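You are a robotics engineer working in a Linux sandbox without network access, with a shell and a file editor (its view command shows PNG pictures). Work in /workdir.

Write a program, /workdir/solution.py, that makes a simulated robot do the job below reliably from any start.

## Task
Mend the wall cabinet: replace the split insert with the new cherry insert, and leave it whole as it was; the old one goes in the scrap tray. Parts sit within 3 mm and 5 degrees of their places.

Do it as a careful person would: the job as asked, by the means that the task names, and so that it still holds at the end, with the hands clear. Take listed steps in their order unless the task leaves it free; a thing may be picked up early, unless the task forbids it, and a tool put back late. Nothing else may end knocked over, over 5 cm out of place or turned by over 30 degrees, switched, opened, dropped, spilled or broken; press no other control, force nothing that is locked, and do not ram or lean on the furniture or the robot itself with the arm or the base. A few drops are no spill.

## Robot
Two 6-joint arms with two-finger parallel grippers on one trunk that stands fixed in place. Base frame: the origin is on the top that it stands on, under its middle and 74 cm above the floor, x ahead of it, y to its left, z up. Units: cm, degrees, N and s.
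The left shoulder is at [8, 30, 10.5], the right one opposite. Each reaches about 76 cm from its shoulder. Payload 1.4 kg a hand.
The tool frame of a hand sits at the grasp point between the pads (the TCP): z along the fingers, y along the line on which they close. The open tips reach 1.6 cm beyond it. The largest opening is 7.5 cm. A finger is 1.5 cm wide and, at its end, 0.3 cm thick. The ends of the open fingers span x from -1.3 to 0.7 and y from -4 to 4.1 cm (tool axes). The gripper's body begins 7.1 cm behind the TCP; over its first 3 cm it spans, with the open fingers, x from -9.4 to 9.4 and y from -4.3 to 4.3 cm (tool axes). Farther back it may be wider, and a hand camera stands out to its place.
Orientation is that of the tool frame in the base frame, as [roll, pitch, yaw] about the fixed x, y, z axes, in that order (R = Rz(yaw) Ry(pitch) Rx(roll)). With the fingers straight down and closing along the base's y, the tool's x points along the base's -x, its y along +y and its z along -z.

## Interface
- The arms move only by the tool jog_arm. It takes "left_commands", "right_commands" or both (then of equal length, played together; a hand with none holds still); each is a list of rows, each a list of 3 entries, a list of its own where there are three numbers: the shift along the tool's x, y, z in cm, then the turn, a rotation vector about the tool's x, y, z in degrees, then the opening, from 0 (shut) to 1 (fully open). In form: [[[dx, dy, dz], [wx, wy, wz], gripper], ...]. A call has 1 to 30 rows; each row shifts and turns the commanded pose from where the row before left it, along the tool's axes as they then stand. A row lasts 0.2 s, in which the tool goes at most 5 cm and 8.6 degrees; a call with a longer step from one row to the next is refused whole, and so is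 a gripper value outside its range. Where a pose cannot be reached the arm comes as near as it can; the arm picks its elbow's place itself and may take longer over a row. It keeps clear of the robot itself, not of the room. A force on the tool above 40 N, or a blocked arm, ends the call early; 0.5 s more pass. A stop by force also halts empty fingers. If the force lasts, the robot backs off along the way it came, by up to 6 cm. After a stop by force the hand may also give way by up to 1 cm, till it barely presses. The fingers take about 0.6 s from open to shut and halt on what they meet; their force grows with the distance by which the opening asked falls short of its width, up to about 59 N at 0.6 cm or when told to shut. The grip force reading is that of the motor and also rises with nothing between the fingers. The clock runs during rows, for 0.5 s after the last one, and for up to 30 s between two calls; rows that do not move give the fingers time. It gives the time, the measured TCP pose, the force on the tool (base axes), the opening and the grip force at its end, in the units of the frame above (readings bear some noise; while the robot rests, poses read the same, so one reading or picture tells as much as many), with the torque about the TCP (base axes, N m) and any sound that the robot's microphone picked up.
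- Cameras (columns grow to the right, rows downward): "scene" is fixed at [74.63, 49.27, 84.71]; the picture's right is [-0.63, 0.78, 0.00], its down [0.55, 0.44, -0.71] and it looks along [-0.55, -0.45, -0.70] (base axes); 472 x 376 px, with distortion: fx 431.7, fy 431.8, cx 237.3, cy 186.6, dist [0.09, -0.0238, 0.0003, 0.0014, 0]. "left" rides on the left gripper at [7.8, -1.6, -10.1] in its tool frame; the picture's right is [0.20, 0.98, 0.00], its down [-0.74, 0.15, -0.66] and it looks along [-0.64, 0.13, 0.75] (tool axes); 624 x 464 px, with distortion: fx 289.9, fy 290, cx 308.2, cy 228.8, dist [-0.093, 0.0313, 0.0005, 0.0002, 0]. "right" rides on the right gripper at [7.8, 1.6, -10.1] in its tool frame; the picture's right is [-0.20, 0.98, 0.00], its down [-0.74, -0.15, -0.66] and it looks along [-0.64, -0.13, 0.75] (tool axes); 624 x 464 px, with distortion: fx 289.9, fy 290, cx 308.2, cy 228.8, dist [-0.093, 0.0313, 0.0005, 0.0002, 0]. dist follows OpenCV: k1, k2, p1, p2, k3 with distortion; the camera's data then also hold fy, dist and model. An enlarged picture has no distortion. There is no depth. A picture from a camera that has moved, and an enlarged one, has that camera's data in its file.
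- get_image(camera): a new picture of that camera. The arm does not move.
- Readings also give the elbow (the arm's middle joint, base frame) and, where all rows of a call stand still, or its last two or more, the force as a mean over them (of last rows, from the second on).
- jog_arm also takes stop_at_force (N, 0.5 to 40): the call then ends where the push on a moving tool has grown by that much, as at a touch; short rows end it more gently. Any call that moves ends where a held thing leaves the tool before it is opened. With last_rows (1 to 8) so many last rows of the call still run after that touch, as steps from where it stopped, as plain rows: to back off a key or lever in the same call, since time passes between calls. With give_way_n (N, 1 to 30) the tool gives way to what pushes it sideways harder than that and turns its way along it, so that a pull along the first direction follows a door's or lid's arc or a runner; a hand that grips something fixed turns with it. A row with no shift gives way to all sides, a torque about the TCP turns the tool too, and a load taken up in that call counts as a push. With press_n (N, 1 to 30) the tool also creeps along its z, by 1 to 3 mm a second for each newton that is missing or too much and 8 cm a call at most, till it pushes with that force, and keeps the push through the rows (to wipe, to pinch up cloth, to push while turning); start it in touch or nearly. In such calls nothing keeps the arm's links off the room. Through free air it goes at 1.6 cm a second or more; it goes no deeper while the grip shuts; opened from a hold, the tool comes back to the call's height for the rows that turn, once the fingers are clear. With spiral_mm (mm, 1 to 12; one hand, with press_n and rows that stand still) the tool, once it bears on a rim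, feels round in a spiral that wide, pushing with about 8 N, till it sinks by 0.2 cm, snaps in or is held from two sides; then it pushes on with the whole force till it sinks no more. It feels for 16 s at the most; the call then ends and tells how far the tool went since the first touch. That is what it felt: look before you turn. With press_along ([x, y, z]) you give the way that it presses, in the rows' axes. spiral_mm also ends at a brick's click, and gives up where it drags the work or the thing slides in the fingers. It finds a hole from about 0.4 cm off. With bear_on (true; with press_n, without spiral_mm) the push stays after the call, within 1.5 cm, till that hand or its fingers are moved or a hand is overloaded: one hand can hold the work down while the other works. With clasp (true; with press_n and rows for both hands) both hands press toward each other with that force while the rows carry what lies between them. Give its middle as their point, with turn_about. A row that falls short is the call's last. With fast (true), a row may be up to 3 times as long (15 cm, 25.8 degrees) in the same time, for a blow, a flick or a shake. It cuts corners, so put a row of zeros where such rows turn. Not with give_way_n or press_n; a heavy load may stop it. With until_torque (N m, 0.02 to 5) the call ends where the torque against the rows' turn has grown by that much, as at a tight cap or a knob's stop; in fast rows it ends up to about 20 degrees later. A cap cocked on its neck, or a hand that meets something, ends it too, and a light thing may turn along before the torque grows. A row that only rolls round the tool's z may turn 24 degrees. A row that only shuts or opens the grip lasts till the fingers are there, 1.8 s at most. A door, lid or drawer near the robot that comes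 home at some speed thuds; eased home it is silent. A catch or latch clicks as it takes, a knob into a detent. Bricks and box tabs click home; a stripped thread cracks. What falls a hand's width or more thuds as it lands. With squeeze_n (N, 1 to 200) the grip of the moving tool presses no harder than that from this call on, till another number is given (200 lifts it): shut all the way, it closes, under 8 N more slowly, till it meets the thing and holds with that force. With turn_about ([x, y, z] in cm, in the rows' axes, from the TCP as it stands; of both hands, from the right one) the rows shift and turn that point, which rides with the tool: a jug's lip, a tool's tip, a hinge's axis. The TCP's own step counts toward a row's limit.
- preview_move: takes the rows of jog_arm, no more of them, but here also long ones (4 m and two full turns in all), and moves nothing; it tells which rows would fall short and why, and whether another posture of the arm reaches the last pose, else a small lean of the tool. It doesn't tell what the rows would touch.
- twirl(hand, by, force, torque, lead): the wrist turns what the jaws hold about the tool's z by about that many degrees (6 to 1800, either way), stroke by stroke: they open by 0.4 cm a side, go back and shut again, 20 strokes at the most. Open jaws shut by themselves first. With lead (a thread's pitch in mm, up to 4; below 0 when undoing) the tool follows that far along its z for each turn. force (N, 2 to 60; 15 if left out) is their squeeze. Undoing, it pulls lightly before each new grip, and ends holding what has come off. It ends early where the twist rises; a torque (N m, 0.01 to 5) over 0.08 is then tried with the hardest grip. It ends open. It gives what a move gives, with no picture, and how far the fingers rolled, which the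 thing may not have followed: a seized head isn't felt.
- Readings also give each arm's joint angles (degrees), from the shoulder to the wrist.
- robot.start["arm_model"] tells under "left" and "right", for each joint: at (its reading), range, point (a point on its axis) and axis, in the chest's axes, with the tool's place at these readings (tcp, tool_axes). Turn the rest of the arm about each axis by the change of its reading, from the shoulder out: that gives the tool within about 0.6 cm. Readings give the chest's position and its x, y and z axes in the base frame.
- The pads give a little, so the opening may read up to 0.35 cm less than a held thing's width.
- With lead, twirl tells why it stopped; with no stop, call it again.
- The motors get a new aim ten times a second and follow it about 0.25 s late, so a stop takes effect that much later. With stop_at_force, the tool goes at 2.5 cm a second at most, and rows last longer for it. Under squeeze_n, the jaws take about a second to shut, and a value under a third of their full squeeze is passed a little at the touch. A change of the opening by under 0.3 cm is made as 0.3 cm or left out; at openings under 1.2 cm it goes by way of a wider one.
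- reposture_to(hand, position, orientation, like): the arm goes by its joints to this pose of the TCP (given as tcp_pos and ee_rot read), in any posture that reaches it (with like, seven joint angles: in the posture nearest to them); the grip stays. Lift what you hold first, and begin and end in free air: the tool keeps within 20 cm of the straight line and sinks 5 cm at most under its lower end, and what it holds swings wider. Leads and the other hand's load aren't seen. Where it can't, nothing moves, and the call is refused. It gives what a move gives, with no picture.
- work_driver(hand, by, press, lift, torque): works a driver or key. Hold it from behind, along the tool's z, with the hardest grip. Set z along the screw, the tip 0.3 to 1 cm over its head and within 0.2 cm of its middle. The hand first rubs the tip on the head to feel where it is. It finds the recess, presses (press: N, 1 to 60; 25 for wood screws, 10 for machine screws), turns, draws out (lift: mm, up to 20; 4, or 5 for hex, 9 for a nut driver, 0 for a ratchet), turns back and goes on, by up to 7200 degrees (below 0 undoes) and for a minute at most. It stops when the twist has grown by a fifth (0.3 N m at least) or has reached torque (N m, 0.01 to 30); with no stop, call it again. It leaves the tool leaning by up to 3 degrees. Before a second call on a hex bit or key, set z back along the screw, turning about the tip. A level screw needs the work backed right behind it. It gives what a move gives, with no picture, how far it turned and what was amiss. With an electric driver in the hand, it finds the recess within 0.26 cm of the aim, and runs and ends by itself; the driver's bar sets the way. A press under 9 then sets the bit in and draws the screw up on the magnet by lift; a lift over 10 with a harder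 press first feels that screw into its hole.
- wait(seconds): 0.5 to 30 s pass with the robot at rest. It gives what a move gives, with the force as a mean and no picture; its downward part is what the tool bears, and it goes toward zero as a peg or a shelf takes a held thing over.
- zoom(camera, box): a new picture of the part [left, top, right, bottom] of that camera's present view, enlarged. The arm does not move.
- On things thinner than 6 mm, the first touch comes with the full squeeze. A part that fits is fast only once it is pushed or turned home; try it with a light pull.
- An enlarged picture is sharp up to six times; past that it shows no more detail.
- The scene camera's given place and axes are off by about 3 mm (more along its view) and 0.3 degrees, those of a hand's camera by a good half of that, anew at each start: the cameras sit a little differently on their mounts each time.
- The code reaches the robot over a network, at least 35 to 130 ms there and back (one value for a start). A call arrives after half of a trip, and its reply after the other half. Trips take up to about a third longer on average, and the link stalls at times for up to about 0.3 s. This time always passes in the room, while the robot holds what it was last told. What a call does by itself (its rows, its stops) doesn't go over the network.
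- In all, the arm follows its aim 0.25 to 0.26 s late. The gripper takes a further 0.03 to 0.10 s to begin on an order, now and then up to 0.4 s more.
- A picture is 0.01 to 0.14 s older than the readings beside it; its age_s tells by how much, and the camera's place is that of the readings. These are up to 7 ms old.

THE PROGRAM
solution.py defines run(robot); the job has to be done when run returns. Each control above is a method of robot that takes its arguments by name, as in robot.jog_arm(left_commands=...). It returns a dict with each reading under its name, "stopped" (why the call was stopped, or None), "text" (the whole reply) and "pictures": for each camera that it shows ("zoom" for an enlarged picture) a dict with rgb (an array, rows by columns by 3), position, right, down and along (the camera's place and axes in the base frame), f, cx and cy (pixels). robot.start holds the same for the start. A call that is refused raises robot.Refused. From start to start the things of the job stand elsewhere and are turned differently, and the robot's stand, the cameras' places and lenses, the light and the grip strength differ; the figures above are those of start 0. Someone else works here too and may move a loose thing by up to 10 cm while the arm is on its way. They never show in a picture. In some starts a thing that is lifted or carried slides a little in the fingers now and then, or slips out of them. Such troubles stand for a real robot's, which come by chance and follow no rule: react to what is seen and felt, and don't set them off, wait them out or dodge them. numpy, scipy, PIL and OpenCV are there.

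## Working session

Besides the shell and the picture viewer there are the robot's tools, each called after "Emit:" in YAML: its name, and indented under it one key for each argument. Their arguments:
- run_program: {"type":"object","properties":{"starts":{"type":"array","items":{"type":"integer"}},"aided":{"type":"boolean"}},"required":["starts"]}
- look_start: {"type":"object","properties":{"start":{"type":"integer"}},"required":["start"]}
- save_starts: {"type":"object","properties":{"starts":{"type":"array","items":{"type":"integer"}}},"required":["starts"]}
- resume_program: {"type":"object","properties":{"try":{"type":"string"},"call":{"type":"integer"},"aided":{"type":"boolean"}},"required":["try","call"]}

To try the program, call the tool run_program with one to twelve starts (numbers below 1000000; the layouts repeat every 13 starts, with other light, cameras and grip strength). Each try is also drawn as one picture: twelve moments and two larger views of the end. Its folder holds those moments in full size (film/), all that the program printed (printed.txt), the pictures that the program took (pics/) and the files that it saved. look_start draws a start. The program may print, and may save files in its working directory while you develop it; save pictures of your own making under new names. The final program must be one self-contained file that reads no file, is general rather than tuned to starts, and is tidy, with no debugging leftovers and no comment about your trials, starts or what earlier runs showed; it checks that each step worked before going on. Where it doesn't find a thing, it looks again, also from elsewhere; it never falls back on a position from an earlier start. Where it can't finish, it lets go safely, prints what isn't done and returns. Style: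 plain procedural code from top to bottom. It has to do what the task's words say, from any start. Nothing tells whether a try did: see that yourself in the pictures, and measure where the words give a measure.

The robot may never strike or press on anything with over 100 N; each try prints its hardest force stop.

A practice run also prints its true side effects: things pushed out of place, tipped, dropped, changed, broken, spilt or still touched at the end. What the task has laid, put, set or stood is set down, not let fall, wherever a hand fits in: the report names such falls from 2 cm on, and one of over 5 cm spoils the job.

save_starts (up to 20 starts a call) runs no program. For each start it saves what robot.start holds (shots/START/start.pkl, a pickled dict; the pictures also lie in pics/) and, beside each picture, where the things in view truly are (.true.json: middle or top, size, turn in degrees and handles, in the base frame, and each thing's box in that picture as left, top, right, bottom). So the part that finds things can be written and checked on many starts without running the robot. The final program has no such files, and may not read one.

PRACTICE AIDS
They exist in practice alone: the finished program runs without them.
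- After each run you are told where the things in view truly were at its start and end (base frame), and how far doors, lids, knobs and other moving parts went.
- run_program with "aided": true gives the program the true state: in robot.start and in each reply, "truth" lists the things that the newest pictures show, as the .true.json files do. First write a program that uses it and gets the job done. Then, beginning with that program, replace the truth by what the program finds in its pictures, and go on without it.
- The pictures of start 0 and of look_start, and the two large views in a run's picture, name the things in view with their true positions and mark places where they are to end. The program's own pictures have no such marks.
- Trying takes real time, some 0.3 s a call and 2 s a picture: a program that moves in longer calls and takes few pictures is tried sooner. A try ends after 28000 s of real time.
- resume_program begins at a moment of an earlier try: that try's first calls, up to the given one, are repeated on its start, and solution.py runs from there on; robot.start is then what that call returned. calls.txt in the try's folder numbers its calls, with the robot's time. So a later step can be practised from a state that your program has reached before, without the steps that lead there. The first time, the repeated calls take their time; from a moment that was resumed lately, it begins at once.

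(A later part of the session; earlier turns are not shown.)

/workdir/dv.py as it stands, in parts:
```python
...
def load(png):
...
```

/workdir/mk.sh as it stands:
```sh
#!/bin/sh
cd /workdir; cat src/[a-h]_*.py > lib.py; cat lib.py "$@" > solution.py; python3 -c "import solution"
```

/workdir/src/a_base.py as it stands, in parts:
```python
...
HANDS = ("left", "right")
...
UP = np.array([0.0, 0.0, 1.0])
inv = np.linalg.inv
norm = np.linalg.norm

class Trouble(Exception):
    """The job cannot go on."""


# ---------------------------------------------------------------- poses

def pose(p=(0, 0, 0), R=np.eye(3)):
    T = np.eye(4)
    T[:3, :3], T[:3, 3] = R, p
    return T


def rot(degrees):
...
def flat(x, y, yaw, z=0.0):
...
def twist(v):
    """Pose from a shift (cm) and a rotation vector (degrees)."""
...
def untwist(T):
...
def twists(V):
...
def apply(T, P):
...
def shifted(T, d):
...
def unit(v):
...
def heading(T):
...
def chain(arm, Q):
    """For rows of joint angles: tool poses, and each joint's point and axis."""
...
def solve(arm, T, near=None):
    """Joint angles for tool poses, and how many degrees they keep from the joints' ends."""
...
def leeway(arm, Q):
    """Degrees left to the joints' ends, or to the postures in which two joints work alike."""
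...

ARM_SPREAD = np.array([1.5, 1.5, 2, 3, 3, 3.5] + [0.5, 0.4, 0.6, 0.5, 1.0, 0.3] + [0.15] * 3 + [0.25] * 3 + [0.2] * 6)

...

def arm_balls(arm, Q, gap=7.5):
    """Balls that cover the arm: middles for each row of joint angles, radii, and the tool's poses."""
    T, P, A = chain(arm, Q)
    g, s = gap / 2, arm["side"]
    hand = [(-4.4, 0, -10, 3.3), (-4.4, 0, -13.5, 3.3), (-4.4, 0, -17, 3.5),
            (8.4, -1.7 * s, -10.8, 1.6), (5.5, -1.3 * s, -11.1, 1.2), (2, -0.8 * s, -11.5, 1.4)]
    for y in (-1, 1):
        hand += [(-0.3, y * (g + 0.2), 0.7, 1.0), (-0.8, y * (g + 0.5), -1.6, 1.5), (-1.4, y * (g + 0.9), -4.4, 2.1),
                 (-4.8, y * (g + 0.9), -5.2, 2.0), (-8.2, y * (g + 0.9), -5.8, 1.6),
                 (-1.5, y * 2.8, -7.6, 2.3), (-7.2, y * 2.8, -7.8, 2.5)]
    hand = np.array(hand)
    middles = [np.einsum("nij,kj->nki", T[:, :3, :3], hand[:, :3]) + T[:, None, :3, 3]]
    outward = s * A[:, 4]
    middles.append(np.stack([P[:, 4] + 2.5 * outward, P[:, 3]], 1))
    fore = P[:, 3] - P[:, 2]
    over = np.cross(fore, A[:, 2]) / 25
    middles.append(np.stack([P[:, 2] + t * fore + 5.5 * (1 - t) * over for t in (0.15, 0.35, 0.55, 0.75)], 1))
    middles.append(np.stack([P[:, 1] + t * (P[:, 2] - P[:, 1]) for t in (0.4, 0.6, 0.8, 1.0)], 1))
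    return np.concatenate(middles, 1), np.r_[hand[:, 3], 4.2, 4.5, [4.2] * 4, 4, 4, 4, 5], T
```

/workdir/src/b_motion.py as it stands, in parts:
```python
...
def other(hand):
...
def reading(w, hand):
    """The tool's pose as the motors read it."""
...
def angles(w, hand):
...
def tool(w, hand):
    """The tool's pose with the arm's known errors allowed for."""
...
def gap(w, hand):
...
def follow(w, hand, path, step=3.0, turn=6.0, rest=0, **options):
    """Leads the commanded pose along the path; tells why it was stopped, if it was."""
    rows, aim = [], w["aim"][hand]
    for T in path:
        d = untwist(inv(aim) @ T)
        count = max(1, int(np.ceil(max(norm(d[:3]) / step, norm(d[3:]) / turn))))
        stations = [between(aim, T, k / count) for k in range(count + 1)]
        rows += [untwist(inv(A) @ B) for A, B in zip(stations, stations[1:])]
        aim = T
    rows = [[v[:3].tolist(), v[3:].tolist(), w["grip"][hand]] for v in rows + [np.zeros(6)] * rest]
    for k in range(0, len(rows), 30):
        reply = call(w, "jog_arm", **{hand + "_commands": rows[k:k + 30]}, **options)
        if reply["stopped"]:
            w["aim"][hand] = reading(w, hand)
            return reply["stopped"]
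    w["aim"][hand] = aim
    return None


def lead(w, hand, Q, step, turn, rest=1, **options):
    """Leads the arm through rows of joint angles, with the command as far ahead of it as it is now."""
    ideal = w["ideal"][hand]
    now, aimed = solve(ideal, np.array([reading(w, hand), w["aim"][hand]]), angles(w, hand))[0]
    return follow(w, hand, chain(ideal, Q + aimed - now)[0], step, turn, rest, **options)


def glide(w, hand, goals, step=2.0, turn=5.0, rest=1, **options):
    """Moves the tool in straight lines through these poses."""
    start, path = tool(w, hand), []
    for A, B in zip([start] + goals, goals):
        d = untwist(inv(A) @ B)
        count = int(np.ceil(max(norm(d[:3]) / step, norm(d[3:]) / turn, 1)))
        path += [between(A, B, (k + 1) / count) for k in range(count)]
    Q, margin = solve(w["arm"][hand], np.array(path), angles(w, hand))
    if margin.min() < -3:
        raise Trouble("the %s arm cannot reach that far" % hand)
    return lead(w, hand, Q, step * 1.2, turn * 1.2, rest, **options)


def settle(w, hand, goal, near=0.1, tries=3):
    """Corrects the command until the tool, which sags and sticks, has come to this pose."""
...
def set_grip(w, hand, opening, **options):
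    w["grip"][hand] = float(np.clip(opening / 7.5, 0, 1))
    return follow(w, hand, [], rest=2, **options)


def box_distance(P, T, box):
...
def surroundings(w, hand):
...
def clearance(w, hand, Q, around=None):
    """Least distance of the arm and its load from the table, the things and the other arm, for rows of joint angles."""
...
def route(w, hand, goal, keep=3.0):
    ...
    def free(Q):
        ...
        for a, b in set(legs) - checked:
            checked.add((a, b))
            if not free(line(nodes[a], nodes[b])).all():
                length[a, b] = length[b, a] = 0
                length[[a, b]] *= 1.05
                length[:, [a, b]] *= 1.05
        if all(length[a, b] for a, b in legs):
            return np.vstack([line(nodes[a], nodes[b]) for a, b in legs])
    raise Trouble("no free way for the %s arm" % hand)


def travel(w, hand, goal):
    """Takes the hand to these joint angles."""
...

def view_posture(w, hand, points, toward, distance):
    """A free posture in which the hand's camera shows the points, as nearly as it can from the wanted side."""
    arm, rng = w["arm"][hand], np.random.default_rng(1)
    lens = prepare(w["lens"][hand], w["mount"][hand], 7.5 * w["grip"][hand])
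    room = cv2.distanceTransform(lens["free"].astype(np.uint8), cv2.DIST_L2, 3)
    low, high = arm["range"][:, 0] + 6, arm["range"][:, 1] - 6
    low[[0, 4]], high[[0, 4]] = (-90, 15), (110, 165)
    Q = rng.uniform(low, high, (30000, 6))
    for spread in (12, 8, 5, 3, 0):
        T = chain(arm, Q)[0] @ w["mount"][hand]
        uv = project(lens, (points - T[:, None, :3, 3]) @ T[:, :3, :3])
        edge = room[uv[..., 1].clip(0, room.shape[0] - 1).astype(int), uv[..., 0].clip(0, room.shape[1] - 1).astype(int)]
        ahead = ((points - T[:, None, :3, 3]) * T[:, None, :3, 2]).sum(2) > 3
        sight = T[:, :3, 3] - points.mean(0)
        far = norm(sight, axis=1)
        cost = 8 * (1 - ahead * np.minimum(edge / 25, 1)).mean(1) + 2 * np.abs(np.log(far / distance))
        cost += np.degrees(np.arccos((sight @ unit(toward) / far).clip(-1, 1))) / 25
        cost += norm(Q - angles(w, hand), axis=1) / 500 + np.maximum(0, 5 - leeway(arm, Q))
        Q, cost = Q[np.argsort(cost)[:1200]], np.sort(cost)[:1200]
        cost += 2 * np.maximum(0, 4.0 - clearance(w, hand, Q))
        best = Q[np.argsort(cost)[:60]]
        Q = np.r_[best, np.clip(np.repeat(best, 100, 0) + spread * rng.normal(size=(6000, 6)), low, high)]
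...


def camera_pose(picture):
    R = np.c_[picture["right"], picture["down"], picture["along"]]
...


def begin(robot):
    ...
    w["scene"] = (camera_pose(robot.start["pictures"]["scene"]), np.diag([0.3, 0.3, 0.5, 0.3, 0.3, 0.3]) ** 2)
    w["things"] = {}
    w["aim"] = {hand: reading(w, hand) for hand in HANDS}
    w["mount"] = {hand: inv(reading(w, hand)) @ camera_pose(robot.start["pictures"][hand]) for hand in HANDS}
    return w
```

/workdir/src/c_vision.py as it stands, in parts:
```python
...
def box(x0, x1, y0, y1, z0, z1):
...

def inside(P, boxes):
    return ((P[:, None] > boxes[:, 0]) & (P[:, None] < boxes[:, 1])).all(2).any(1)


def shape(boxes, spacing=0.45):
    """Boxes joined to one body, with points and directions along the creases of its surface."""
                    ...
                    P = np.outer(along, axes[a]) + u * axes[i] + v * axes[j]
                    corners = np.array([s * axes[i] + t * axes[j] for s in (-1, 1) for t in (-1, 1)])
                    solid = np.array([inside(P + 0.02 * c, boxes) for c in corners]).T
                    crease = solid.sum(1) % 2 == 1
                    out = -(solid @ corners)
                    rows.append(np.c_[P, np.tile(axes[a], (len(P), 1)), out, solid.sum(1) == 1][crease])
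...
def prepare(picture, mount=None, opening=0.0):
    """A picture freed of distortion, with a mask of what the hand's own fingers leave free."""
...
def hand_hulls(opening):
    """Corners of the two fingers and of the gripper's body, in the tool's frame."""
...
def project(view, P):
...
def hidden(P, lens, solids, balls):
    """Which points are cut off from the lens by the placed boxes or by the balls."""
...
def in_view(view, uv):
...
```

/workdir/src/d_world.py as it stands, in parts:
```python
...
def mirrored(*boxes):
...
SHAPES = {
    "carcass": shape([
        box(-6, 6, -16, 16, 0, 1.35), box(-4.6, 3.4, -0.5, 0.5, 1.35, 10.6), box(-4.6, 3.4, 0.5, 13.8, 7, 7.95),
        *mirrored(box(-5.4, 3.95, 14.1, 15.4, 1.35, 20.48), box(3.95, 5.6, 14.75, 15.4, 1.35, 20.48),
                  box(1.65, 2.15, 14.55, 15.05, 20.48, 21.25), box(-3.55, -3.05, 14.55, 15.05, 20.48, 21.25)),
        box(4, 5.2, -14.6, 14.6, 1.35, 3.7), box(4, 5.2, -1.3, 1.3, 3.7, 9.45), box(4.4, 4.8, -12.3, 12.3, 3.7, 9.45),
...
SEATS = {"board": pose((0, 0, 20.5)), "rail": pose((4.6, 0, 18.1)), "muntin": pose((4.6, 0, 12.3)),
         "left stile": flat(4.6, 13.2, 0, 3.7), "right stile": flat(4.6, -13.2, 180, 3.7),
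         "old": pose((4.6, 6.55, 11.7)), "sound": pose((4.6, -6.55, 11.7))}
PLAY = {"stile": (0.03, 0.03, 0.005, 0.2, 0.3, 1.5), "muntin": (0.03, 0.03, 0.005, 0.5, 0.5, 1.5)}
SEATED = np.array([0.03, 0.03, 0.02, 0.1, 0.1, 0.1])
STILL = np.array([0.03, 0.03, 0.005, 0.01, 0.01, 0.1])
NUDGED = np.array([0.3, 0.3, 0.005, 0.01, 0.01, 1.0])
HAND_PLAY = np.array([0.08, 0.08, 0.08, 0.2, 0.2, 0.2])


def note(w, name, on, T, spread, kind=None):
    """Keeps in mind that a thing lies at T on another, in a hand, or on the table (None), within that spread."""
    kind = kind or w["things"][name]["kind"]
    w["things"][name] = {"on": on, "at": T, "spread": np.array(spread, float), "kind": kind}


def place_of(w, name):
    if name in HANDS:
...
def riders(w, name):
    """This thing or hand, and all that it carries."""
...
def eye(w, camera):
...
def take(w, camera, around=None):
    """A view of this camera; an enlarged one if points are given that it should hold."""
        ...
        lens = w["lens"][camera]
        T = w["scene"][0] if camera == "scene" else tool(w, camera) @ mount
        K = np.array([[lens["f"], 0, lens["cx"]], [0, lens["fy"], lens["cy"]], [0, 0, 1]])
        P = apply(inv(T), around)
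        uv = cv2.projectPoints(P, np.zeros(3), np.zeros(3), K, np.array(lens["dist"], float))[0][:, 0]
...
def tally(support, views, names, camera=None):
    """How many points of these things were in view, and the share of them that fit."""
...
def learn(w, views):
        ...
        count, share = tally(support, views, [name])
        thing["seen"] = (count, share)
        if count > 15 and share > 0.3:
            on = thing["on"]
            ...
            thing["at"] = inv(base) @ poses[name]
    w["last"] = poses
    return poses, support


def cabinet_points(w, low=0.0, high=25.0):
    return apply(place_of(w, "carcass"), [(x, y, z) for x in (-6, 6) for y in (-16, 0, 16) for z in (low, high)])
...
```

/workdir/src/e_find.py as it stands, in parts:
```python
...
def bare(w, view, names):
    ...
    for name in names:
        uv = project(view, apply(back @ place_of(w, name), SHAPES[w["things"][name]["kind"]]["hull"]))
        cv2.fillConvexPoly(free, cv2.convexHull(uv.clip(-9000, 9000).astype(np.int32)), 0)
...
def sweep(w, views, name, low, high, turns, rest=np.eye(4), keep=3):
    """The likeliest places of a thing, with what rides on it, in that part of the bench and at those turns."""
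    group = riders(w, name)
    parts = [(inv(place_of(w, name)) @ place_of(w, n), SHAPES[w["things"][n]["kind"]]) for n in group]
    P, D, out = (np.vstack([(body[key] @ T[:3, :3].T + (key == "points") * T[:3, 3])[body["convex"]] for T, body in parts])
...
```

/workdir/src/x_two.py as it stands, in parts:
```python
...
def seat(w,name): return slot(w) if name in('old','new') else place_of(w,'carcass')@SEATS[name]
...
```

```bash
cd /workdir && cp -r src src_old && python3 - <<'EOF'
s=open('src/a_base.py').read()
s=s.replace('''class Trouble(Exception):
    """The job cannot go on."""
''','''class Trouble(Exception):
    """The job cannot go on."""


class Setback(Trouble):
    """A step has not worked and may be tried again."""


class Slip(Setback):
    """A hand has lost what it held."""
''')
s=s.replace('[0.5, 0.4, 0.6, 0.5, 1.0, 0.3]','[0.8, 0.8, 0.6, 0.5, 1.0, 0.3]')
s=s.replace('''def arm_balls(arm, Q, gap=7.5):
    """Balls that cover the arm: middles for each row of joint angles, radii, and the tool's poses."""''','''def arm_balls(arm, Q, opening, fingers=True):
    """Balls that cover the arm: middles for each row of joint angles, radii, and the tool's poses."""''')
s=s.replace('g, s = gap / 2','g, s = opening / 2')
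s=s.replace('''        hand += [(-0.3, y * (g + 0.2), 0.7, 1.0), (-0.8, y * (g + 0.5), -1.6, 1.5), (-1.4, y * (g + 0.9), -4.4, 2.1),
                 (-4.8, y * (g + 0.9), -5.2, 2.0), (-8.2, y * (g + 0.9), -5.8, 1.6),
''','''        if fingers:
            hand += [(-0.3, y * (g + 0.2), 0.7, 1.0), (-0.8, y * (g + 0.5), -1.6, 1.5), (-1.4, y * (g + 0.9), -4.4, 2.1)]
        hand += [(-4.8, y * (g + 0.9), -5.2, 2.0), (-8.2, y * (g + 0.9), -5.8, 1.6),
''')
open('src/a_base.py','w').write(s)

s=open('src/b_motion.py').read()
s=s.replace('''    """Leads the commanded pose along the path; tells why it was stopped, if it was."""''','''    """Leads the commanded pose along the path."""''')
s=s.replace('''        if reply["stopped"]:
            w["aim"][hand] = reading(w, hand)
            return reply["stopped"]
    w["aim"][hand] = aim
    return None
''','''        w["aim"][hand] = reading(w, hand) if reply["stopped"] else aim
        if len(riders(w, hand)) > 1 and gap(w, hand) < 0.15:
            raise Slip("the %s hand lost its hold" % hand)
        if reply["stopped"]:
            raise Setback("the %s arm was stopped: %s" % (hand, reply["stopped"]))
''')
s=s.replace('return follow(w, hand, chain','follow(w, hand, chain').replace('    return lead(','    lead(').replace('return follow(w, hand, [], rest','follow(w, hand, [], rest')
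s=s.replace('raise Trouble("the %s arm cannot reach','raise Setback("the %s arm cannot reach').replace('raise Trouble("no free way','raise Setback("no free way')
a=s.index('def view_posture');b=s.index('def camera_pose')
s=s[:a]+'''def go(w, hand, T):
    """Takes the hand to this pose, round whatever is in the way."""
    Q, margin = solve(w["arm"][hand], T)
    if margin[0] < -1:
        raise Setback("the %s arm cannot reach that far" % hand)
    travel(w, hand, Q[0])
    settle(w, hand, T, 0.2, 2)


def close_clearance(w, hand, Q, opening, solids):
    """Least distance of the fingers from the table and these solids; the rest of the arm counts as nearer."""
    M, r, T = arm_balls(w["arm"][hand], Q, opening, fingers=False)
    F = np.vstack([np.linspace(finger[i], finger[j], 7) for finger in hand_hulls(opening)[:2]
                   for i, j in ((0, 4), (1, 9), (2, 5), (3, 5), (1, 7))])
    M = np.concatenate([M, F @ T[:, :3, :3].transpose(0, 2, 1) + T[:, None, :3, 3]], 1)
    d = np.min([M[..., 2]] + [box_distance(M, A, b) for A, boxes in solids for b in boxes], axis=0)
    return (d - np.r_[r + 0.7, np.zeros(len(F))]).min(1)


def screened(P, lens, M, r):
    """For rows of lens places or of balls: the share of the points that the balls hide."""
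    D = (lens[:, None] - P)[:, :, None]
    V = M[:, None] - P[:, None]
    t = ((V * D).sum(3) / (D * D).sum(3)).clip(0, 1)
    return (norm(V - t[..., None] * D, axis=3) < r).any(2).mean(1)


def view_posture(w, hand, points, toward, distance, planned=None):
    """A free posture in which the hand's camera shows the points, as nearly as it can from the wanted side.

    It leaves room for the postures planned for the other arm, and the scene camera its view.
    """
    arm, mate, rng = w["arm"][hand], other(hand), np.random.default_rng(1)
    lens = prepare(w["lens"][hand], w["mount"][hand], 7.5 * w["grip"][hand])
    room = cv2.distanceTransform(lens["free"].astype(np.uint8), cv2.DIST_L2, 3)
    N, s, _ = arm_balls(w["arm"][mate], angles(w, mate) if planned is None else planned, 3.5)
    boxes, (present, sizes) = surroundings(w, hand)
    around = boxes, (np.vstack([present[0], *N])[None], np.r_[sizes, np.tile(s + 1, len(N))])
    low, high = arm["range"][:, 0] + 6, arm["range"][:, 1] - 6
    low[[0, 4]], high[[0, 4]] = (-90, 15), (110, 165)
    Q = rng.uniform(low, high, (30000, 6))
    for spread in (12, 8, 5, 3, 0):
        T = chain(arm, Q)[0] @ w["mount"][hand]
        P = (points - T[:, None, :3, 3]) @ T[:, :3, :3]
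        col, row = np.moveaxis(project(lens, P).clip(0, np.array(room.shape[::-1]) - 1).astype(int), -1, 0)
        sight = T[:, :3, 3] - points.mean(0)
        far = norm(sight, axis=1)
        cost = 8 * (1 - (P[..., 2] > 3) * np.minimum(room[row, col] / 25, 1)).mean(1) + 2 * np.abs(np.log(far / distance))
        cost += np.degrees(np.arccos((sight @ unit(toward) / far).clip(-1, 1))) / 25
        cost += norm(Q - angles(w, hand), axis=1) / 500 + np.maximum(0, 5 - leeway(arm, Q))
        k = np.argsort(cost)[:1000]
        Q, cost = Q[k], cost[k] + 2 * screened(points, T[k, :3, 3], N[:1], s)
        cost += 2 * np.maximum(0, 4.0 - clearance(w, hand, Q, around))
        cost += screened(points, w["scene"][0][None, :3, 3], *arm_balls(arm, Q, 3.5)[:2])
        best = Q[np.argsort(cost)[:60]]
        Q = np.r_[best, np.clip(np.repeat(best, 100, 0) + spread * rng.normal(size=(6000, 6)), low, high)]
    return best[0]


def face(w, hand, T, points, side, rise, distance, planned=None):
    """Points the hand's camera at these points of a frame, from so many degrees to its own side and above."""
    toward = (T @ flat(0, 0, side * w["arm"][hand]["side"]))[:3, :3] @ rot((0, -rise, 0))[:, 0]
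    travel(w, hand, view_posture(w, hand, apply(T, points), toward, distance, planned))


'''+s[b:]
s=s.replace('''    w["things"] = {}
''','''    w["things"] = {}
    w["unseen"] = [box(10, 30, -20, 20, 0, 26), box(16, 38, -50, 50, 0, 8)]
''')
open('src/b_motion.py','w').write(s)

s=open('src/c_vision.py').read()
s=s.replace('''def inside(P''','''def corners(b):
    return np.array([(x, y, z) for x in b[:, 0] for y in b[:, 1] for z in b[:, 2]])


def inside(P''')
s=s.replace('corners = np.array([s * axes','quarters = np.array([s * axes').replace('for c in corners])','for c in quarters])').replace('solid @ corners','solid @ quarters')
open('src/c_vision.py','w').write(s)

s=open('src/d_world.py').read()
s=s[:s.index('def cabinet_points')]+'''def span(w, name, margin=0.0):
    """The corners of a box round a thing."""
    return apply(place_of(w, name), corners(body_of(w, name)["bounds"] + [[-margin], [margin]]))


def solids_of(w, *but):
    return [(place_of(w, name), body_of(w, name)["boxes"]) for name in w["things"] if name not in but]


def obstacles(w):
    """What stands on the bench, the trunk, and the parts of the room that the cameras have not made out."""
    carried = riders(w, "left") + riders(w, "right")
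    found = [(place_of(w, name), body_of(w, name)["bounds"]) for name in w["things"] if name not in carried]
    room = [box(-8, 2, -4, 4, 0, 80), box(-60, -6, -90, 90, 0, 32), box(12, 36, -90, 90, 0, 1.5)]
    return found + [(pose(), b) for b in room + mirrored(box(38, 100, 42, 120, 0, 17)) + w["unseen"]]
'''
s=s.replace('''def place_of(w, name):''','''def body_of(w, name):
    return SHAPES[w["things"][name]["kind"]]


def place_of(w, name):''')
s=s.replace('''        T = w["scene"][0] if camera == "scene" else tool(w, camera) @ mount
''','').replace('P = apply(inv(T), around)','P = apply(inv(eye(w, camera)), around)')
s=s.replace('''"old": pose((4.6, 6.55, 11.7)), "sound": pose((4.6, -6.55, 11.7))}''','''"left insert": pose((4.6, 6.55, 11.7)), "right insert": pose((4.6, -6.55, 11.7))}''')
s=s.replace('''NUDGED =''','''RESTING = np.array([0.1, 0.1, 0.05, 0.1, 0.1, 0.4])
NUDGED =''')
s=s.replace('''HAND_PLAY =''','''SLID = np.array([0.15, 0.6, 0.7, 4.0, 0.8, 0.8])
GRIPPED = np.array([0.1, 0.1, 0.1, 0.4, 0.4, 0.4])
HAND_PLAY =''')
s=s.replace('''def note(w, name, on, T, spread, kind=None):
    """Keeps in mind that a thing lies at T on another, in a hand, or on the table (None), within that spread."""
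    kind = kind or w["things"][name]["kind"]
    w["things"][name] = {"on": on, "at": T, "spread": np.array(spread, float), "kind": kind}
''','''def note(w, name, on, T, spread):
    """Keeps in mind that a thing lies at T on another, in a hand, or on the bench (None), within that spread."""
    w["things"][name] = {"on": on, "at": T, "spread": np.array(spread, float), "kind": name.split()[-1]}


def doubt(w, name, spread):
    w["things"][name]["spread"] = np.array(spread, float)
''')
s=s.replace('''        thing["seen"] = (count, share)
''','')
s=s.replace('''    w["last"] = poses
    return poses, support
''','''    w["last"] = poses
    w["seen"] = lambda names, camera=None: tally(support, views, names, camera)
''')
open('src/d_world.py','w').write(s)

s=open('src/e_find.py').read()
s=s.replace('SHAPES[w["things"][name]["kind"]]','body_of(w, name)').replace('SHAPES[w["things"][n]["kind"]]','body_of(w, n)')
s+='''

def seek(w, views, name, low, high, turns, rests=(np.eye(4),)):
    """Looks for a thing in that part of the bench, notes its place, and tells whether it was found."""
    before, trials = w["things"][name], []
    guesses = sorted((guess for rest in rests for guess in sweep(w, views, name, low, high, turns, rest)), key=lambda g: -g[0])
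    for score, T in guesses[:3]:
        if not trials or score > guesses[0][0] - 0.06:
            note(w, name, None, T, NUDGED)
            poses, _, support, _ = interpret(w, views)
            count, share = tally(support, views, riders(w, name))
            trials.append((share * min(count / 40, 1), poses[name]))
    share, T = max(trials, key=lambda trial: trial[0])
    w["things"][name] = before
    if share > 0.48:
        note(w, name, None, T, NUDGED)
        learn(w, views)
        doubt(w, name, STILL if name == "carcass" else RESTING)
    return share > 0.48


def colours(w, view, P, *but):
    """The view's tones at these points, and which of them nothing known hides."""
    camera = w["last"][view["camera"]]
    local = apply(inv(camera), P)
    uv = project(view, local)
    shown = (local[:, 2] > 2) & in_view(view, uv)
    shown[shown] = ~hidden(P[shown], camera[:3, 3], solids_of(w, *but), view["balls"])
    col, row = uv.round().clip(0, np.array(view["free"].shape[::-1]) - 1).astype(int).T
    return view["tone"][row, col], shown


def crack_depth(w, views, name):
    """How much darker than the rest the darkest streak on an insert's face is."""
    P = apply(place_of(w, name), np.mgrid[0.25:1, -4.2:4.2:0.1, 1.3:5.2:0.1].reshape(3, -1).T)
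    depths = [0.0]
    for view in views:
        tones, shown = colours(w, view, P)
        if shown.mean() > 0.7:
            depths.append(np.diff(np.percentile(tones[shown, 0], (2, 50)))[0])
    return max(depths)


BENCH = np.mgrid[-10:60, -80:81, 0:1].transpose(1, 2, 3, 0)[:, :, 0].astype(float)


def map_bench(w, views):
    """Adds to the map of bare bench, which has a cell for each square centimetre."""
    for view in views:
        tones, shown = colours(w, view, BENCH.reshape(-1, 3))
        tones, shown = tones.reshape(BENCH.shape), shown.reshape(BENCH.shape[:2])
        near = shown & (BENCH[..., 0] < 30) & (BENCH[..., 0] > 0) & (np.abs(BENCH[..., 1]) < 50)
        if near.sum() > 300:
            d = tones - np.median(tones[near], axis=0)
            plain = shown & (norm(d - d.mean(2, keepdims=True), axis=2) < 0.16) & (np.abs(d.mean(2)) < 0.6)
            labels = cv2.connectedComponents(plain.astype(np.uint8), connectivity=4)[1]
            joined = np.bincount(labels[near & plain], minlength=labels.max() + 1) > 30
            w["bare"] = w.get("bare", False) | (joined[labels] & plain)


def find_cabinet(w):
    note(w, "carcass", None, flat(20, 0, 0), NUDGED)
    for name, T in SEATS.items():
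        note(w, name, "carcass", T, PLAY.get(name.split()[-1], SEATED))
    middle = corners(box(10, 30, -18, 18, 0, 24))
    for rise in (None, 55, 35):
        for hand in HANDS if rise else ():
            face(w, hand, pose(), middle, 75, rise, 48)
        views = [take(w, "scene"), take(w, "scene", corners(box(8, 32, -25, 25, 0, 25)))]
        if seek(w, views, "carcass", (4, -30), (32, 30), np.arange(-60, 61, 5)):
            return
    raise Trouble("the cabinet was not found")


def study_cabinet(w):
    """Looks at the cabinet with both hands, which shows how the arms are bent; gives the split insert's name."""
    front, depths = corners(box(-6, 6, -16, 16, 8, 22)), {"left insert": 0, "right insert": 0}
    for round_, station in enumerate([(30, 25, 36), (80, 40, 35), (20, 10, 28), (55, 30, 32), (10, 20, 30)]):
        for hand in HANDS:
            face(w, hand, place_of(w, "carcass"), front, *station)
        views = [take(w, "left"), take(w, "right"), take(w, "scene", span(w, "carcass", 3))]
        observe(w, "carcass", views)
        w["unseen"] = w["unseen"][-1:]
        depths = {name: max(depth, crack_depth(w, views, name)) for name, depth in depths.items()}
        sound, split = sorted(depths, key=depths.get)
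        if min(len(w["sightings"][hand]) for hand in HANDS) >= 2 and depths[split] > 0.12 + 1.5 * depths[sound]:
            return split
    raise Trouble("the split insert was not made out")


def find_supplies(w):
    """Finds the rack with the new insert and the scrap tray, and maps the bare bench."""
    missing = ["rack", "tray", "new insert"]
    for side, rise, middle in ((30, 65, 38), (60, 45, 30), (0, 50, 45), (0, 70, 20)):
        for hand in HANDS:
            y = middle * w["arm"][hand]["side"]
            face(w, hand, flat(22, y, 0), corners(box(-14, 14, -20, 20, 0, 0)), side, rise, 42)
        views = [take(w, camera) for camera in ("left", "right", "scene")]
        observe(w, "carcass", views)
        for name in [name for name in missing if name != "new insert"]:
            note(w, name, None, pose(), NUDGED)
            if seek(w, views, name, (2, -60), (45, 60), np.arange(-90, 90, 6)):
                missing.remove(name)
            else:
                del w["things"][name]
        if "rack" not in missing and "new insert" in missing and find_new_insert(w, views):
            missing.remove("new insert")
        map_bench(w, views)
        if not missing:
            w["unseen"] = []
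            return
    raise Trouble("the %s was not found" % missing[0])


def find_new_insert(w, views):
    """Tries each slot of the rack; the insert may lean in it."""
    trials = []
    for x in (-7.5, -2.5, 2.5, 7.5):
        note(w, "new insert", "rack", pose((x, 0, 0.3)), LEANING)
        poses, _, support, _ = interpret(w, views)
        count, share = tally(support, views, ["new insert"])
        trials.append((share * min(count / 25, 1), inv(poses["rack"]) @ poses["new insert"]))
    share, T = max(trials, key=lambda trial: trial[0])
    note(w, "new insert", "rack", T, GRIPPED)
    if share < 0.45:
        del w["things"]["new insert"]
    return share >= 0.45


def base_of(w, name):
    """The thing that carries this one and itself stands on the bench or is held."""
    on = w["things"][name]["on"]
    return name if on is None or on in HANDS else base_of(w, on)


def observe(w, name, views):
    """Learns from the views; where this thing is not as expected in them, it is sought anew."""
    learn(w, views)
    base = base_of(w, name)
    count, share = w["seen"](riders(w, base))
    if count < 20 or share > 0.4:
        return
    T = place_of(w, base)
    if w["things"][base]["on"] in HANDS:
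        doubt(w, base, 1.5 * SLID)
        learn(w, views)
        doubt(w, base, GRIPPED)
    elif not seek(w, [take(w, camera) for camera in ("scene", *HANDS)], base, T[:2, 3] - 15, T[:2, 3] + 15,
                  heading(T) + np.arange(-45, 46, 5), [inv(flat(*T[:2, 3], heading(T))) @ T]):
        raise Setback("the %s is not where it was" % base)
'''
open('src/e_find.py','w').write(s)
s=open('src/d_world.py').read()
s=s.replace('GRIPPED =','LEANING = np.array([0.08, 0.1, 0.02, 0.2, 5.0, 0.7])\nGRIPPED =')
open('src/d_world.py','w').write(s)
EOF
cat > src/f_hand.py <<'EOF'


# ---------------------------------------------------------------- handling

OPENING = 3.5
# For each kind of part: where the fingers may pinch it (x, choices of y and of z), its thickness there, the lift that
# frees it, and the heights over its seat at which it is first lined up and last lined up.
HANDLING = {
    "board": {"pinch": (4.6, (-1, 0, 1), (2.8,)), "thick": 1.2, "lift": 4.0, "hover": (1.2, 0.8)},
    "rail": {"pinch": (0, (-2, 0, 2), (1.7,)), "thick": 1.2, "lift": 4.5, "hover": (2.4, 1.1)},
    "insert": {"pinch": (0, (-1.5, 0, 1), (5.0, 5.4)), "thick": 0.4, "lift": 8.6, "hover": (7.5, 6.4)},
}


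def handling(w, name):
    return HANDLING[w["things"][name]["kind"]]


def raised(T, height):
    return T @ pose((0, 0, height))


def plan_grip(w, hand, name, places):
    """The tool's pose on the part that suits all these places best, and the arm's postures there.

    The fingers close across the part's faces and lean along it.
    """
    (x, shifts, heights), lift = handling(w, name)["pinch"], handling(w, name)["lift"]
    choices = np.array([(y, z, tilt, turn) for y in shifts for z in heights for tilt in range(0, 55, 3) for turn in (-90, 90)])
    G = np.array([pose((x, y, z), rot((0, 0, turn)) @ rot((0, 180 - tilt, 0))) for y, z, tilt, turn in choices])
    cost, postures = 0.3 * np.abs(choices[:, 0]) + 0.02 * np.abs(choices[:, 2] - 35), []
    for T in places:
        (Q, low), (above, high) = (solve(w["arm"][hand], A @ G) for A in (T, raised(T, lift + 1)))
        room = close_clearance(w, hand, Q, OPENING, solids_of(w, name) + [(T, body_of(w, name)["boxes"])])
        margin = np.minimum(low, high)
        cost += np.maximum(0, 14 - margin) / 6 + 2 * np.maximum(0, 0.6 - room) + 50 * ((margin < 0) | (room < 0))
        postures += [Q, above]
    if cost.min() > 50:
        raise Setback("the %s hand finds no grip on the %s" % (hand, name))
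    return G[cost.argmin()], np.array(postures)[:, cost.argmin()]


def glance(w, name, *hands):
    """Looks at a thing with the scene camera and these hands."""
    observe(w, name, [take(w, hand) for hand in hands] + [take(w, "scene", span(w, base_of(w, name), 5))])


def measure_hold(w, hand, name, *watchers):
    """Sees how the part lies in the fingers, where it may have slid."""
    doubt(w, name, SLID)
    glance(w, name, hand, *watchers)
    doubt(w, name, GRIPPED)


def fetch(w, hand, name, goals):
    """Grips the part and lifts it free."""
    watchers = [other(hand)] if base_of(w, name) == "carcass" else []
    thick, lift = handling(w, name)["thick"], handling(w, name)["lift"]
    set_grip(w, hand, OPENING)
    for _ in range(4):
        T = place_of(w, name)
        G = plan_grip(w, hand, name, [T] + goals)[0]
        go(w, hand, raised(T, 0.4 * lift + 2.6) @ G)
        glance(w, name, hand, *watchers)
        if norm(untwist(inv(T) @ place_of(w, name)) * (1, 1, 1, 0.2, 0.2, 0.2)) < 1.2:
            break
    else:
        raise Setback("the %s does not stay in place" % name)
    T = place_of(w, name)
    glide(w, hand, [raised(T, 2) @ G, T @ G], 1.0)
    settle(w, hand, T @ G)
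    set_grip(w, hand, 0)
    if not max(thick - 0.4, 0.15) < gap(w, hand) < thick + 0.3:
        raise Setback("the fingers missed the %s" % name)
    w["source"] = dict(w["things"][name])
    note(w, name, hand, inv(tool(w, hand)) @ T, GRIPPED)
    G = inv(T) @ tool(w, hand)
    glide(w, hand, [raised(T, 1) @ G], 0.5)
    settle(w, hand, raised(T, 1) @ G, 0.2, 1)
    glide(w, hand, [raised(T, lift) @ G], 1.0)
    measure_hold(w, hand, name, *watchers)


def carrying(w, name, T):
    """The tool's pose that brings the held part to T."""
    return T @ inv(w["things"][name]["at"])


def touch_down(w, hand, name, T):
    """Lowers the held part to T, and on until what is under it bears it."""
    glide(w, hand, [shifted(carrying(w, name, T), (0, 0, 0.4))], 0.5)
    Q = solve(w["arm"][hand], carrying(w, name, T), angles(w, hand))[0]
    follow(w, hand, chain(w["ideal"][hand], Q)[0], 0.3, 1.0, 1)
    for _ in range(4):
        height = reading(w, hand)[2, 3]
        follow(w, hand, [shifted(w["aim"][hand], (0, 0, -0.4))], 0.2, rest=1)
        if height - reading(w, hand)[2, 3] < 0.15:
            break


def release(w, hand, name, on, T, spread):
    """Opens the fingers, with the part now at T on that thing, and lifts them off it."""
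    note(w, name, on, T, spread)
    set_grip(w, hand, OPENING)
    glide(w, hand, [shifted(tool(w, hand), (0, 0, 5))], 1.5)


def park(w, hand, name, on, T):
    """Stands the held part at T on that thing, or on the bench."""
    go(w, hand, shifted(carrying(w, name, place_of(w, on) @ T if on else T), (0, 0, 4)))
    measure_hold(w, hand, name)
    if on:
        glance(w, on, hand)
    touch_down(w, hand, name, place_of(w, on) @ T if on else T)
    release(w, hand, name, on, T, NUDGED)
    glance(w, name, hand)
    doubt(w, name, RESTING)


def bare_place(w, hand, name, G):
    """The roomiest bare place on the bench at which the hand, gripping at G, can stand the part."""
    taken = ~cv2.morphologyEx(w["bare"].astype(np.uint8), cv2.MORPH_CLOSE, np.ones((1, 1), np.uint8)).astype(bool)
    for foot in (w["arm"][side]["point"][0] for side in HANDS):
        taken |= norm(BENCH[..., :2] - foot[:2], axis=2) < 9
    for T, bounds in obstacles(w):
        if bounds[1, 2] > 1.5 or T[:2, 3].any():
            taken |= box_distance(BENCH + 0.5 * UP, T, bounds) < 2
    room = sum(sign * cv2.distanceTransform(cells.astype(np.uint8), cv2.DIST_L2, 5) for sign, cells in ((1, ~taken), (-1, taken)))
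    (x0, y0, _), (x1, y1, _) = body_of(w, name)["bounds"]
    sole = np.mgrid[x0:x1:7j, y0:y1:17j, 0:1].reshape(3, -1).T
    places = twists(np.mgrid[4:44:1.0, -66:67:1.0, 0:1, 0:1, 0:1, -180:180:10].reshape(6, -1).T)
    places = places[room[tuple((places[:, :2, 3] - BENCH[0, 0, :2]).astype(int).T)] > (x1 - x0) / 2 - 1]
    cells = (sole @ places[:, :2, :3].transpose(0, 2, 1) + places[:, None, :2, 3] - BENCH[0, 0, :2]).round().astype(int)
    spare = room[cells[..., 0].clip(0, room.shape[0] - 1), cells[..., 1].clip(0, room.shape[1] - 1)]
    merit = np.minimum(spare.min(1), 3) + 2 * np.minimum(spare, 4).mean(1)
    merit -= 0.1 * np.maximum(0, norm(places[:, :3, 3] - w["arm"][hand]["point"][0], axis=1) - 35)
    k = np.argsort(-merit)[:1500]
    k = k[spare[k].min(1) > -2]
    if len(k):
        (Q, low), (_, high) = (solve(w["arm"][hand], pose((0, 0, z)) @ places[k] @ G) for z in (0, 6))
        solids = [(T, [bounds]) for T, bounds in obstacles(w) if bounds[1, 2] > 1.5]
        ease = np.minimum(np.minimum(low, high) / 5, close_clearance(w, hand, Q, OPENING, solids) - 0.5)
        if ease.max() > 0:
            return places[k[np.argmax(merit[k] + np.minimum(ease, 2.5) - 99 * (ease <= 0))]]
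    raise Setback("there is no bare place for the %s" % name)


def lay_in_tray(w, hand, name):
    """Stands the insert aslant at one wall of the tray and lets it down along the lower finger."""
    def plan():
        leans = [(side, turn, slope) for side in (-1, 1) for turn in (0, 180) for slope in (55, 62, 70)]
        T = np.array([place_of(w, "tray") @ pose((-3.7 * side, 0, 0.5), rot((0, side * (90 - slope), 0)) @ rot((0, 0, turn)))
                      for side, turn, slope in leans])
        away = np.array([side * place_of(w, "tray")[:3, 0] for side, _, _ in leans])
        G, ease = carrying(w, name, T), 20
        for d in (0 * away, 0 * away + 7 * UP, 4 * away):
            Q, margin = solve(w["arm"][hand], twists(np.c_[d, 0 * d]) @ G)
            ease = np.min([ease + 0 * margin, margin, 15 * close_clearance(w, hand, Q, 4, solids_of(w, name, "tray"))], axis=0)
        k = np.argmax(ease - [0.1 * slope for _, _, slope in leans])
        return T[k], away[k], np.radians(leans[k][2])

    for _ in range(3):
        before = place_of(w, "tray")
        go(w, hand, shifted(carrying(w, name, plan()[0]), (0, 0, 6)))
        measure_hold(w, hand, name)
        doubt(w, "tray", NUDGED)
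        glance(w, "tray", hand)
        doubt(w, "tray", RESTING)
        if norm(before[:3, 3] - place_of(w, "tray")[:3, 3]) < 1.5:
            break
    T, away, slope = plan()
    settle(w, hand, shifted(carrying(w, name, T), (0, 0, 3)), 0.15)
    glide(w, hand, [carrying(w, name, T)], 0.5)
    tip = apply(tool(w, hand), (-0.5, 0, 1.7)) + 2 * (np.sin(slope) * away - np.cos(slope) * UP) - T[:3, 3]
    note(w, name, "tray", inv(place_of(w, "tray")) @ pose(T[:3, 3] + 0.1 * UP, np.c_[np.cross(T[:3, 1], away), T[:3, 1], away]),
         (0.1, 0.7, 0.5, 4, 2, 0.5))
    set_grip(w, hand, 4)
    G = shifted(tool(w, hand), (7.3 - tip @ away) * away + (1.3 - tip[2]) * UP)
    glide(w, hand, [G], 0.5)
    glide(w, hand, [shifted(G, (0, 0, 3) + 0.3 * away), shifted(G, (0, 0, 10))], 1.5)
    glance(w, name, hand)
    doubt(w, name, RESTING)
    x, y, z = apply(w["things"][name]["at"], (0, 0, 3.45))
    if w["seen"]([name])[1] < 0.35 or abs(x) > 2.5 or abs(y) > 3 or z > 2:
        print("The split insert is not seen lying flat in the tray.")


def seat_of(w, seat):
    """Where a part belongs. An insert goes by the grooves of the muntin and the stile, which have some play."""
    T = place_of(w, "carcass") @ SEATS[seat]
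    if "insert" not in seat:
        return T
    side = np.sign(SEATS[seat][1, 3])
    a = apply(place_of(w, "muntin"), (0, 0.7 * side, 5.8))
    b = apply(place_of(w, seat.replace("insert", "stile")), (0, -0.8, 14.4))
    return flat(*(a + b)[:2] / 2, np.degrees(np.arctan2(*(side * (b - a))[1::-1])) - 90, T[2, 3])


def watch_seat(w, hand, name, seat, places):
    """Places the other hand where it sees the joints of this seat and leaves room for the work."""
    planned = plan_grip(w, hand, name, places)[1]
    y = SEATS[seat][1, 3]
    if "insert" in seat:
        face(w, other(hand), place_of(w, "carcass"), corners(box(4.6, 4.6, y - 8, y + 8, 16, 23)), 25, 35, 24, planned)
    else:
        face(w, other(hand), place_of(w, "carcass"), corners(box(-6, 6, -16, 16, 10, 23)), 45, 15, 32, planned)


def peer(w, hand, name, seat):
    """Looks closely at the joints; gives the part's offset from its seat."""
    C, watcher, y = place_of(w, "carcass"), other(hand), SEATS[seat][1, 3]
    side = w["arm"][watcher]["side"]
    if "insert" in seat:
        details = [(watcher, box(3.6, 5.6, end - 2.5, end + 2.5, 16, 21)) for end in (y - 5.75, y + 5.75)]
        details.append((hand, box(2.6, 6.6, y + 5.75 * side - 3, y + 5.75 * side + 3, 15.5, 21.5)))
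    else:
        details = [(watcher, box(2.6, 6.6, -2 * side, -16 * side, 17, 23)), (watcher, box(-2, 6, 10 * side, 16 * side, 17, 23))]
    views = [take(w, hand), take(w, watcher), take(w, "scene", apply(C, corners(box(-6, 6, -16, 16, 6, 27))))]
    observe(w, "carcass", views + [take(w, camera, apply(C, corners(b))) for camera, b in details])
    if w["seen"]([name])[1] < 0.4:
        doubt(w, name, SLID)
        learn(w, views)
        doubt(w, name, GRIPPED)
    return untwist(inv(seat_of(w, seat)) @ w["last"][name])


def line_up(w, hand, name, seat, height, looks, tolerance):
    """Looks and corrects until the held part hangs that high over its seat; gives its offset."""
    length = body_of(w, name)["bounds"][1, 1]
    for remaining in range(looks)[::-1]:
        d = peer(w, hand, name, seat)
        across = abs(d[0]) + np.radians(abs(d[5])) * length
        if not remaining or (across < tolerance and abs(d[1]) < 1.3 * tolerance and abs(d[2] - height) < 0.15):
            return d
        glide(w, hand, [raised(seat_of(w, seat), height) @ inv(w["last"][name]) @ tool(w, hand)], 0.5)


def misfit(w, name, d):
    """How far the part's farthest corner lies from its place, for that offset."""
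    P = corners(body_of(w, name)["bounds"])
    return norm(apply(twist(d), P) - P, axis=1).max()


def fit(w, hand, name, seat):
    """Lines the held part up with its joints, lowers it into them and presses it home."""
    high, low = handling(w, name)["hover"]
    G = carrying(w, name, raised(seat_of(w, seat), high + 2.5))
    if norm(tool(w, hand)[:2, 3] - G[:2, 3]) < 2.5:
        glide(w, hand, [G], 1.0)
    else:
        go(w, hand, G)
    measure_hold(w, hand, name, other(hand))
    glide(w, hand, [carrying(w, name, raised(seat_of(w, seat), high + 0.7))], 0.7)
    line_up(w, hand, name, seat, high + 0.4, 2, 0.15)
    d = line_up(w, hand, name, seat, low + 0.25, 4, 0.06)
    for height, step in ((low - 1, 0.3), (0, 0.8)) if low > 3 else ((0, 0.3),):
        glide(w, hand, [shifted(tool(w, hand), (0, 0, height - d[2]))], step)
        d = peer(w, hand, name, seat)
        if d[2] > height + 0.4:
            raise Setback("the %s did not go in" % name)
    follow(w, hand, [shifted(reading(w, hand), (0, 0, -0.6))], 0.3, 1.0, 1)
    release(w, hand, name, "carcass", SEATS[seat], GRIPPED)
    if misfit(w, name, peer(w, hand, name, seat)) > 0.25:
        raise Setback("the %s does not sit right" % name)
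    note(w, name, "carcass", SEATS[seat], SEATED)


def regain(w, hand, name):
    """Finds a part that has slipped out of the fingers."""
    source = w["source"]
    note(w, name, source["on"], source["at"], (0.3, 0.4, 0.4, 1.5, 3, 1.5))
    set_grip(w, hand, OPENING)
    glide(w, hand, [shifted(tool(w, hand), (0, 0, 3))])
    views = [take(w, camera) for camera in ("scene", *HANDS)]
    learn(w, views + [take(w, "scene", span(w, name, 8))])
    doubt(w, name, GRIPPED)
    if w["seen"]([name])[1] < 0.45:
        raise Trouble("the %s fell and was not found" % name)


def move_part(w, hand, name, goals, finish):
    """Fetches the part and finishes with it as told, and starts again where a step has not worked."""
    for _ in range(6):
        try:
            if w["things"][name]["on"] != hand:
                fetch(w, hand, name, goals())
            return finish()
        except Slip as setback:
            print("Trying again:", setback)
            regain(w, hand, name)
        except Setback as setback:
            print("Trying again:", setback)
            if w["things"][name]["on"] != hand:
                set_grip(w, hand, OPENING)
                glide(w, hand, [shifted(tool(w, hand), (0, 0, 4))])
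    raise Trouble("the %s could not be brought to its place" % name)
EOF
cat > src/g_job.py <<'EOF'


# ---------------------------------------------------------------- the job

def find_all(w):
    find_cabinet(w)
    w["split"] = study_cabinet(w)
    find_supplies(w)
    w["fitter"] = "left" if place_of(w, "rack")[1, 3] > 0 else "right"
    w["porter"] = other(w["fitter"])


def take_off_board(w):
    hand = w["porter"]
    spot = bare_place(w, hand, "board", plan_grip(w, hand, "board", [place_of(w, "board")])[0])
    watch_seat(w, hand, "board", "board", [place_of(w, "board")])
    move_part(w, hand, "board", lambda: [spot], lambda: park(w, hand, "board", None, spot))


def take_off_rail(w):
    hand, spot = w["porter"], pose((-1.5, 0, 1.2))
    move_part(w, hand, "rail", lambda: [place_of(w, "board") @ spot], lambda: park(w, hand, "rail", "board", spot))


def scrap_split_insert(w):
    hand, name = w["fitter"], w["split"]
    watch_seat(w, hand, name, name, [place_of(w, name)])
    move_part(w, hand, name, lambda: [], lambda: lay_in_tray(w, hand, name))


def put_in(w, hand, name, seat):
    move_part(w, hand, name, lambda: [seat_of(w, seat)], lambda: fit(w, hand, name, seat))


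def fit_new_insert(w):
    put_in(w, w["fitter"], "new insert", w["split"])


def put_back_rail(w):
    watch_seat(w, w["porter"], "rail", "rail", [seat_of(w, "rail")])
    put_in(w, w["porter"], "rail", "rail")


def put_back_board(w):
    put_in(w, w["porter"], "board", "board")


def stand_back(w):
    for hand in HANDS:
        face(w, hand, place_of(w, "carcass"), corners(box(-6, 6, -16, 16, 8, 22)), 60, 30, 40)


STEPS = [("find the cabinet, the new insert and the tray", find_all), ("take off the top board", take_off_board),
         ("take off the top rail", take_off_rail), ("lay the split insert in the tray", scrap_split_insert),
         ("fit the new insert", fit_new_insert), ("put back the top rail", put_back_rail),
         ("put back the top board", put_back_board), ("stand back", stand_back)]


def run(robot):
    w = begin(robot)
    for number, (_, step) in enumerate(STEPS):
        try:
            step(w)
        except Trouble as trouble:
            print("Stopped: %s. Not done: %s." % (trouble, "; ".join(title for title, _ in STEPS[number:])))
            return
    print("The cabinet is mended.")
EOF
python3 - <<'EOF'
s=open('/workdir/src/d_world.py').read()
s=s.replace('''    w["last"] = poses
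    w["seen"] = lambda names, camera=None: tally(support, views, names, camera)
''','''    w["last"], w["fit"] = poses, {name: tally(support, views, [name]) for name in things}


def seen(w, *names):
    """How many points of these things the last look showed, and the share of them that fit."""
    count = sum(w["fit"][name][0] for name in names)
    return count, sum(np.prod(w["fit"][name]) for name in names) / max(count, 1e-9)
''')
open('/workdir/src/d_world.py','w').write(s)
for f in('e_find','f_hand'):
    s=open('/workdir/src/%s.py'%f).read()
    s=s.replace('w["seen"]([name])','seen(w, name)').replace('w["seen"](riders(w, base))','seen(w, *riders(w, base))')
    open('/workdir/src/%s.py'%f,'w').write(s)
EOF
cat > src/z_dev.py <<'EOF'


# ---- dev hooks
import pickle, time, traceback
np.set_printoptions(precision=2, suppress=True, linewidth=200)
_N, _C, _S = [0], [0], [None]
def _short(n): return n[:3] if " " not in n else n[0] + n.split()[1][:2]
def _keep(w):
    keep = {k: v for k, v in w.items() if k not in ("robot", "lens")}
    keep["now"] = {k: v for k, v in w["now"].items() if k != "pictures"}
    return keep
_interpret = interpret
def interpret(w, views):
    out = _interpret(w, views); _S[0] = out[2]; return out
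_learn = learn
def learn(w, views):
    _N[0] += 1
    slim = [{k: v for k, v in view.items() if type(k) is str and k != "tone"} for view in views]
    for v in slim: v["rgb"] = cv2.imencode(".jpg", v["rgb"], [1, 97])[1]; v["free"] = cv2.imencode(".png", v["free"].astype(np.uint8))[1]
    blob = pickle.dumps((_keep(w), slim))
    before = {h: tool(w, h) for h in HANDS}
    t0 = time.process_time()
    _learn(w, views)
    pickle.dump((blob, w["last"]), open("look%03d.pkl" % _N[0], "wb"))
    txt = " L%03d t%.0f c%d %.1fs" % (_N[0], w["now"]["t"], _C[0], time.process_time() - t0)
    for c in sorted({v["camera"] for v in views}):
        txt += " %s%d/%.2f" % (c[0].upper(), *tally(_S[0], views, list(w["things"]), c))
        if c in HANDS:
            d = untwist(inv(before[c]) @ w["last"][c] @ inv(w["mount"][c])); txt += "(%.1f,%.1f)" % (norm(d[:3]), norm(d[3:]))
    print(txt, "|", " ".join("%s%d/%.2f" % (_short(n), c, s) for n, (c, s) in w["fit"].items() if c > 12 and ("stile" not in n and n != "muntin")))
_call = call
def call(w, name, **args):
    _C[0] += 1
    r = _call(w, name, **args)
    if r.get("stopped"): print("   STOP c%d" % _C[0], r["stopped"][:150])
    for k in r:
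        if "sound" in k or "heard" in k: print("   SOUND c%d" % _C[0], k, r[k])
    return r
def _loud(name, show):
    f = globals()[name]
    def g(*a, **k):
        r = f(*a, **k); print("   " + name, show(r, *a)); return r
    globals()[name] = g
def _p(T): return untwist(T).round(2)
_loud("peer", lambda r, *a: r)
_loud("seek", lambda r, w, v, name, *a: (name, r, _p(place_of(w, name))))
_loud("sweep", lambda r, *a: [(round(s, 2), *np.r_[T[:2, 3], heading(T)].round(1).tolist()) for s, T in r])
_loud("crack_depth", lambda r, w, v, n: (n, round(float(r), 2)))
_loud("bare_place", lambda r, *a: _p(r))
_loud("plan_grip", lambda r, w, h, n, p: (n, r[0][:3, 3], round(float(np.degrees(np.arccos(-r[0][2, 2])))), leeway(w["arm"][h], r[1]).round()))
_loud("find_new_insert", lambda r, w, v: (r, r and _p(w["things"]["new insert"]["at"])))
_loud("release", lambda r, w, h, n, *a: (n, "c%d" % _C[0]))
_measure = measure_hold
def measure_hold(w, hand, name, *a):
    A = w["things"][name]["at"]; _measure(w, hand, name, *a); print("   hold", name, _p(inv(A) @ w["things"][name]["at"]), "gap", gap(w, hand))
def checkpoint(w, tag):
    pickle.dump((dict(_keep(w), lens=w["lens"]), _C[0], _N[0]), open("cp_%s.pkl" % tag, "wb")); print("== step", tag, "call", _C[0], "t", w["now"]["t"])
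def restore(robot, path):
    w, _C[0], _N[0] = pickle.load(open("/workdir/runs/" + path, "rb")); w["robot"] = robot
    print("resumed off by", [_p(inv(reading(w, h)) @ reading({"now": robot.start}, h)) for h in HANDS]); w["now"] = robot.start
    return w
RESUME, LAST = None, 99
def run(robot):
    w = restore(robot, "%s/cp_%d.pkl" % RESUME) if RESUME else begin(robot)
    for number, (title, step) in enumerate(STEPS):
        if number < (RESUME[1] if RESUME else 0) or number > LAST: continue
        checkpoint(w, number)
        try: step(w)
        except Exception:
            print("FAILED", title, traceback.format_exc()[-700:]); checkpoint(w, "end"); return
    checkpoint(w, "end")
    print("DONE", {n: np.r_[place_of(w, n)[:3, 3], heading(place_of(w, n))].round(1).tolist() for n in ("carcass", "tray", "rack")})
EOF
echo 'LAST = 0' > /tmp/opt.py; ./mk.sh src/z_dev.py /tmp/opt.py && echo ok
```

```text
ok
```

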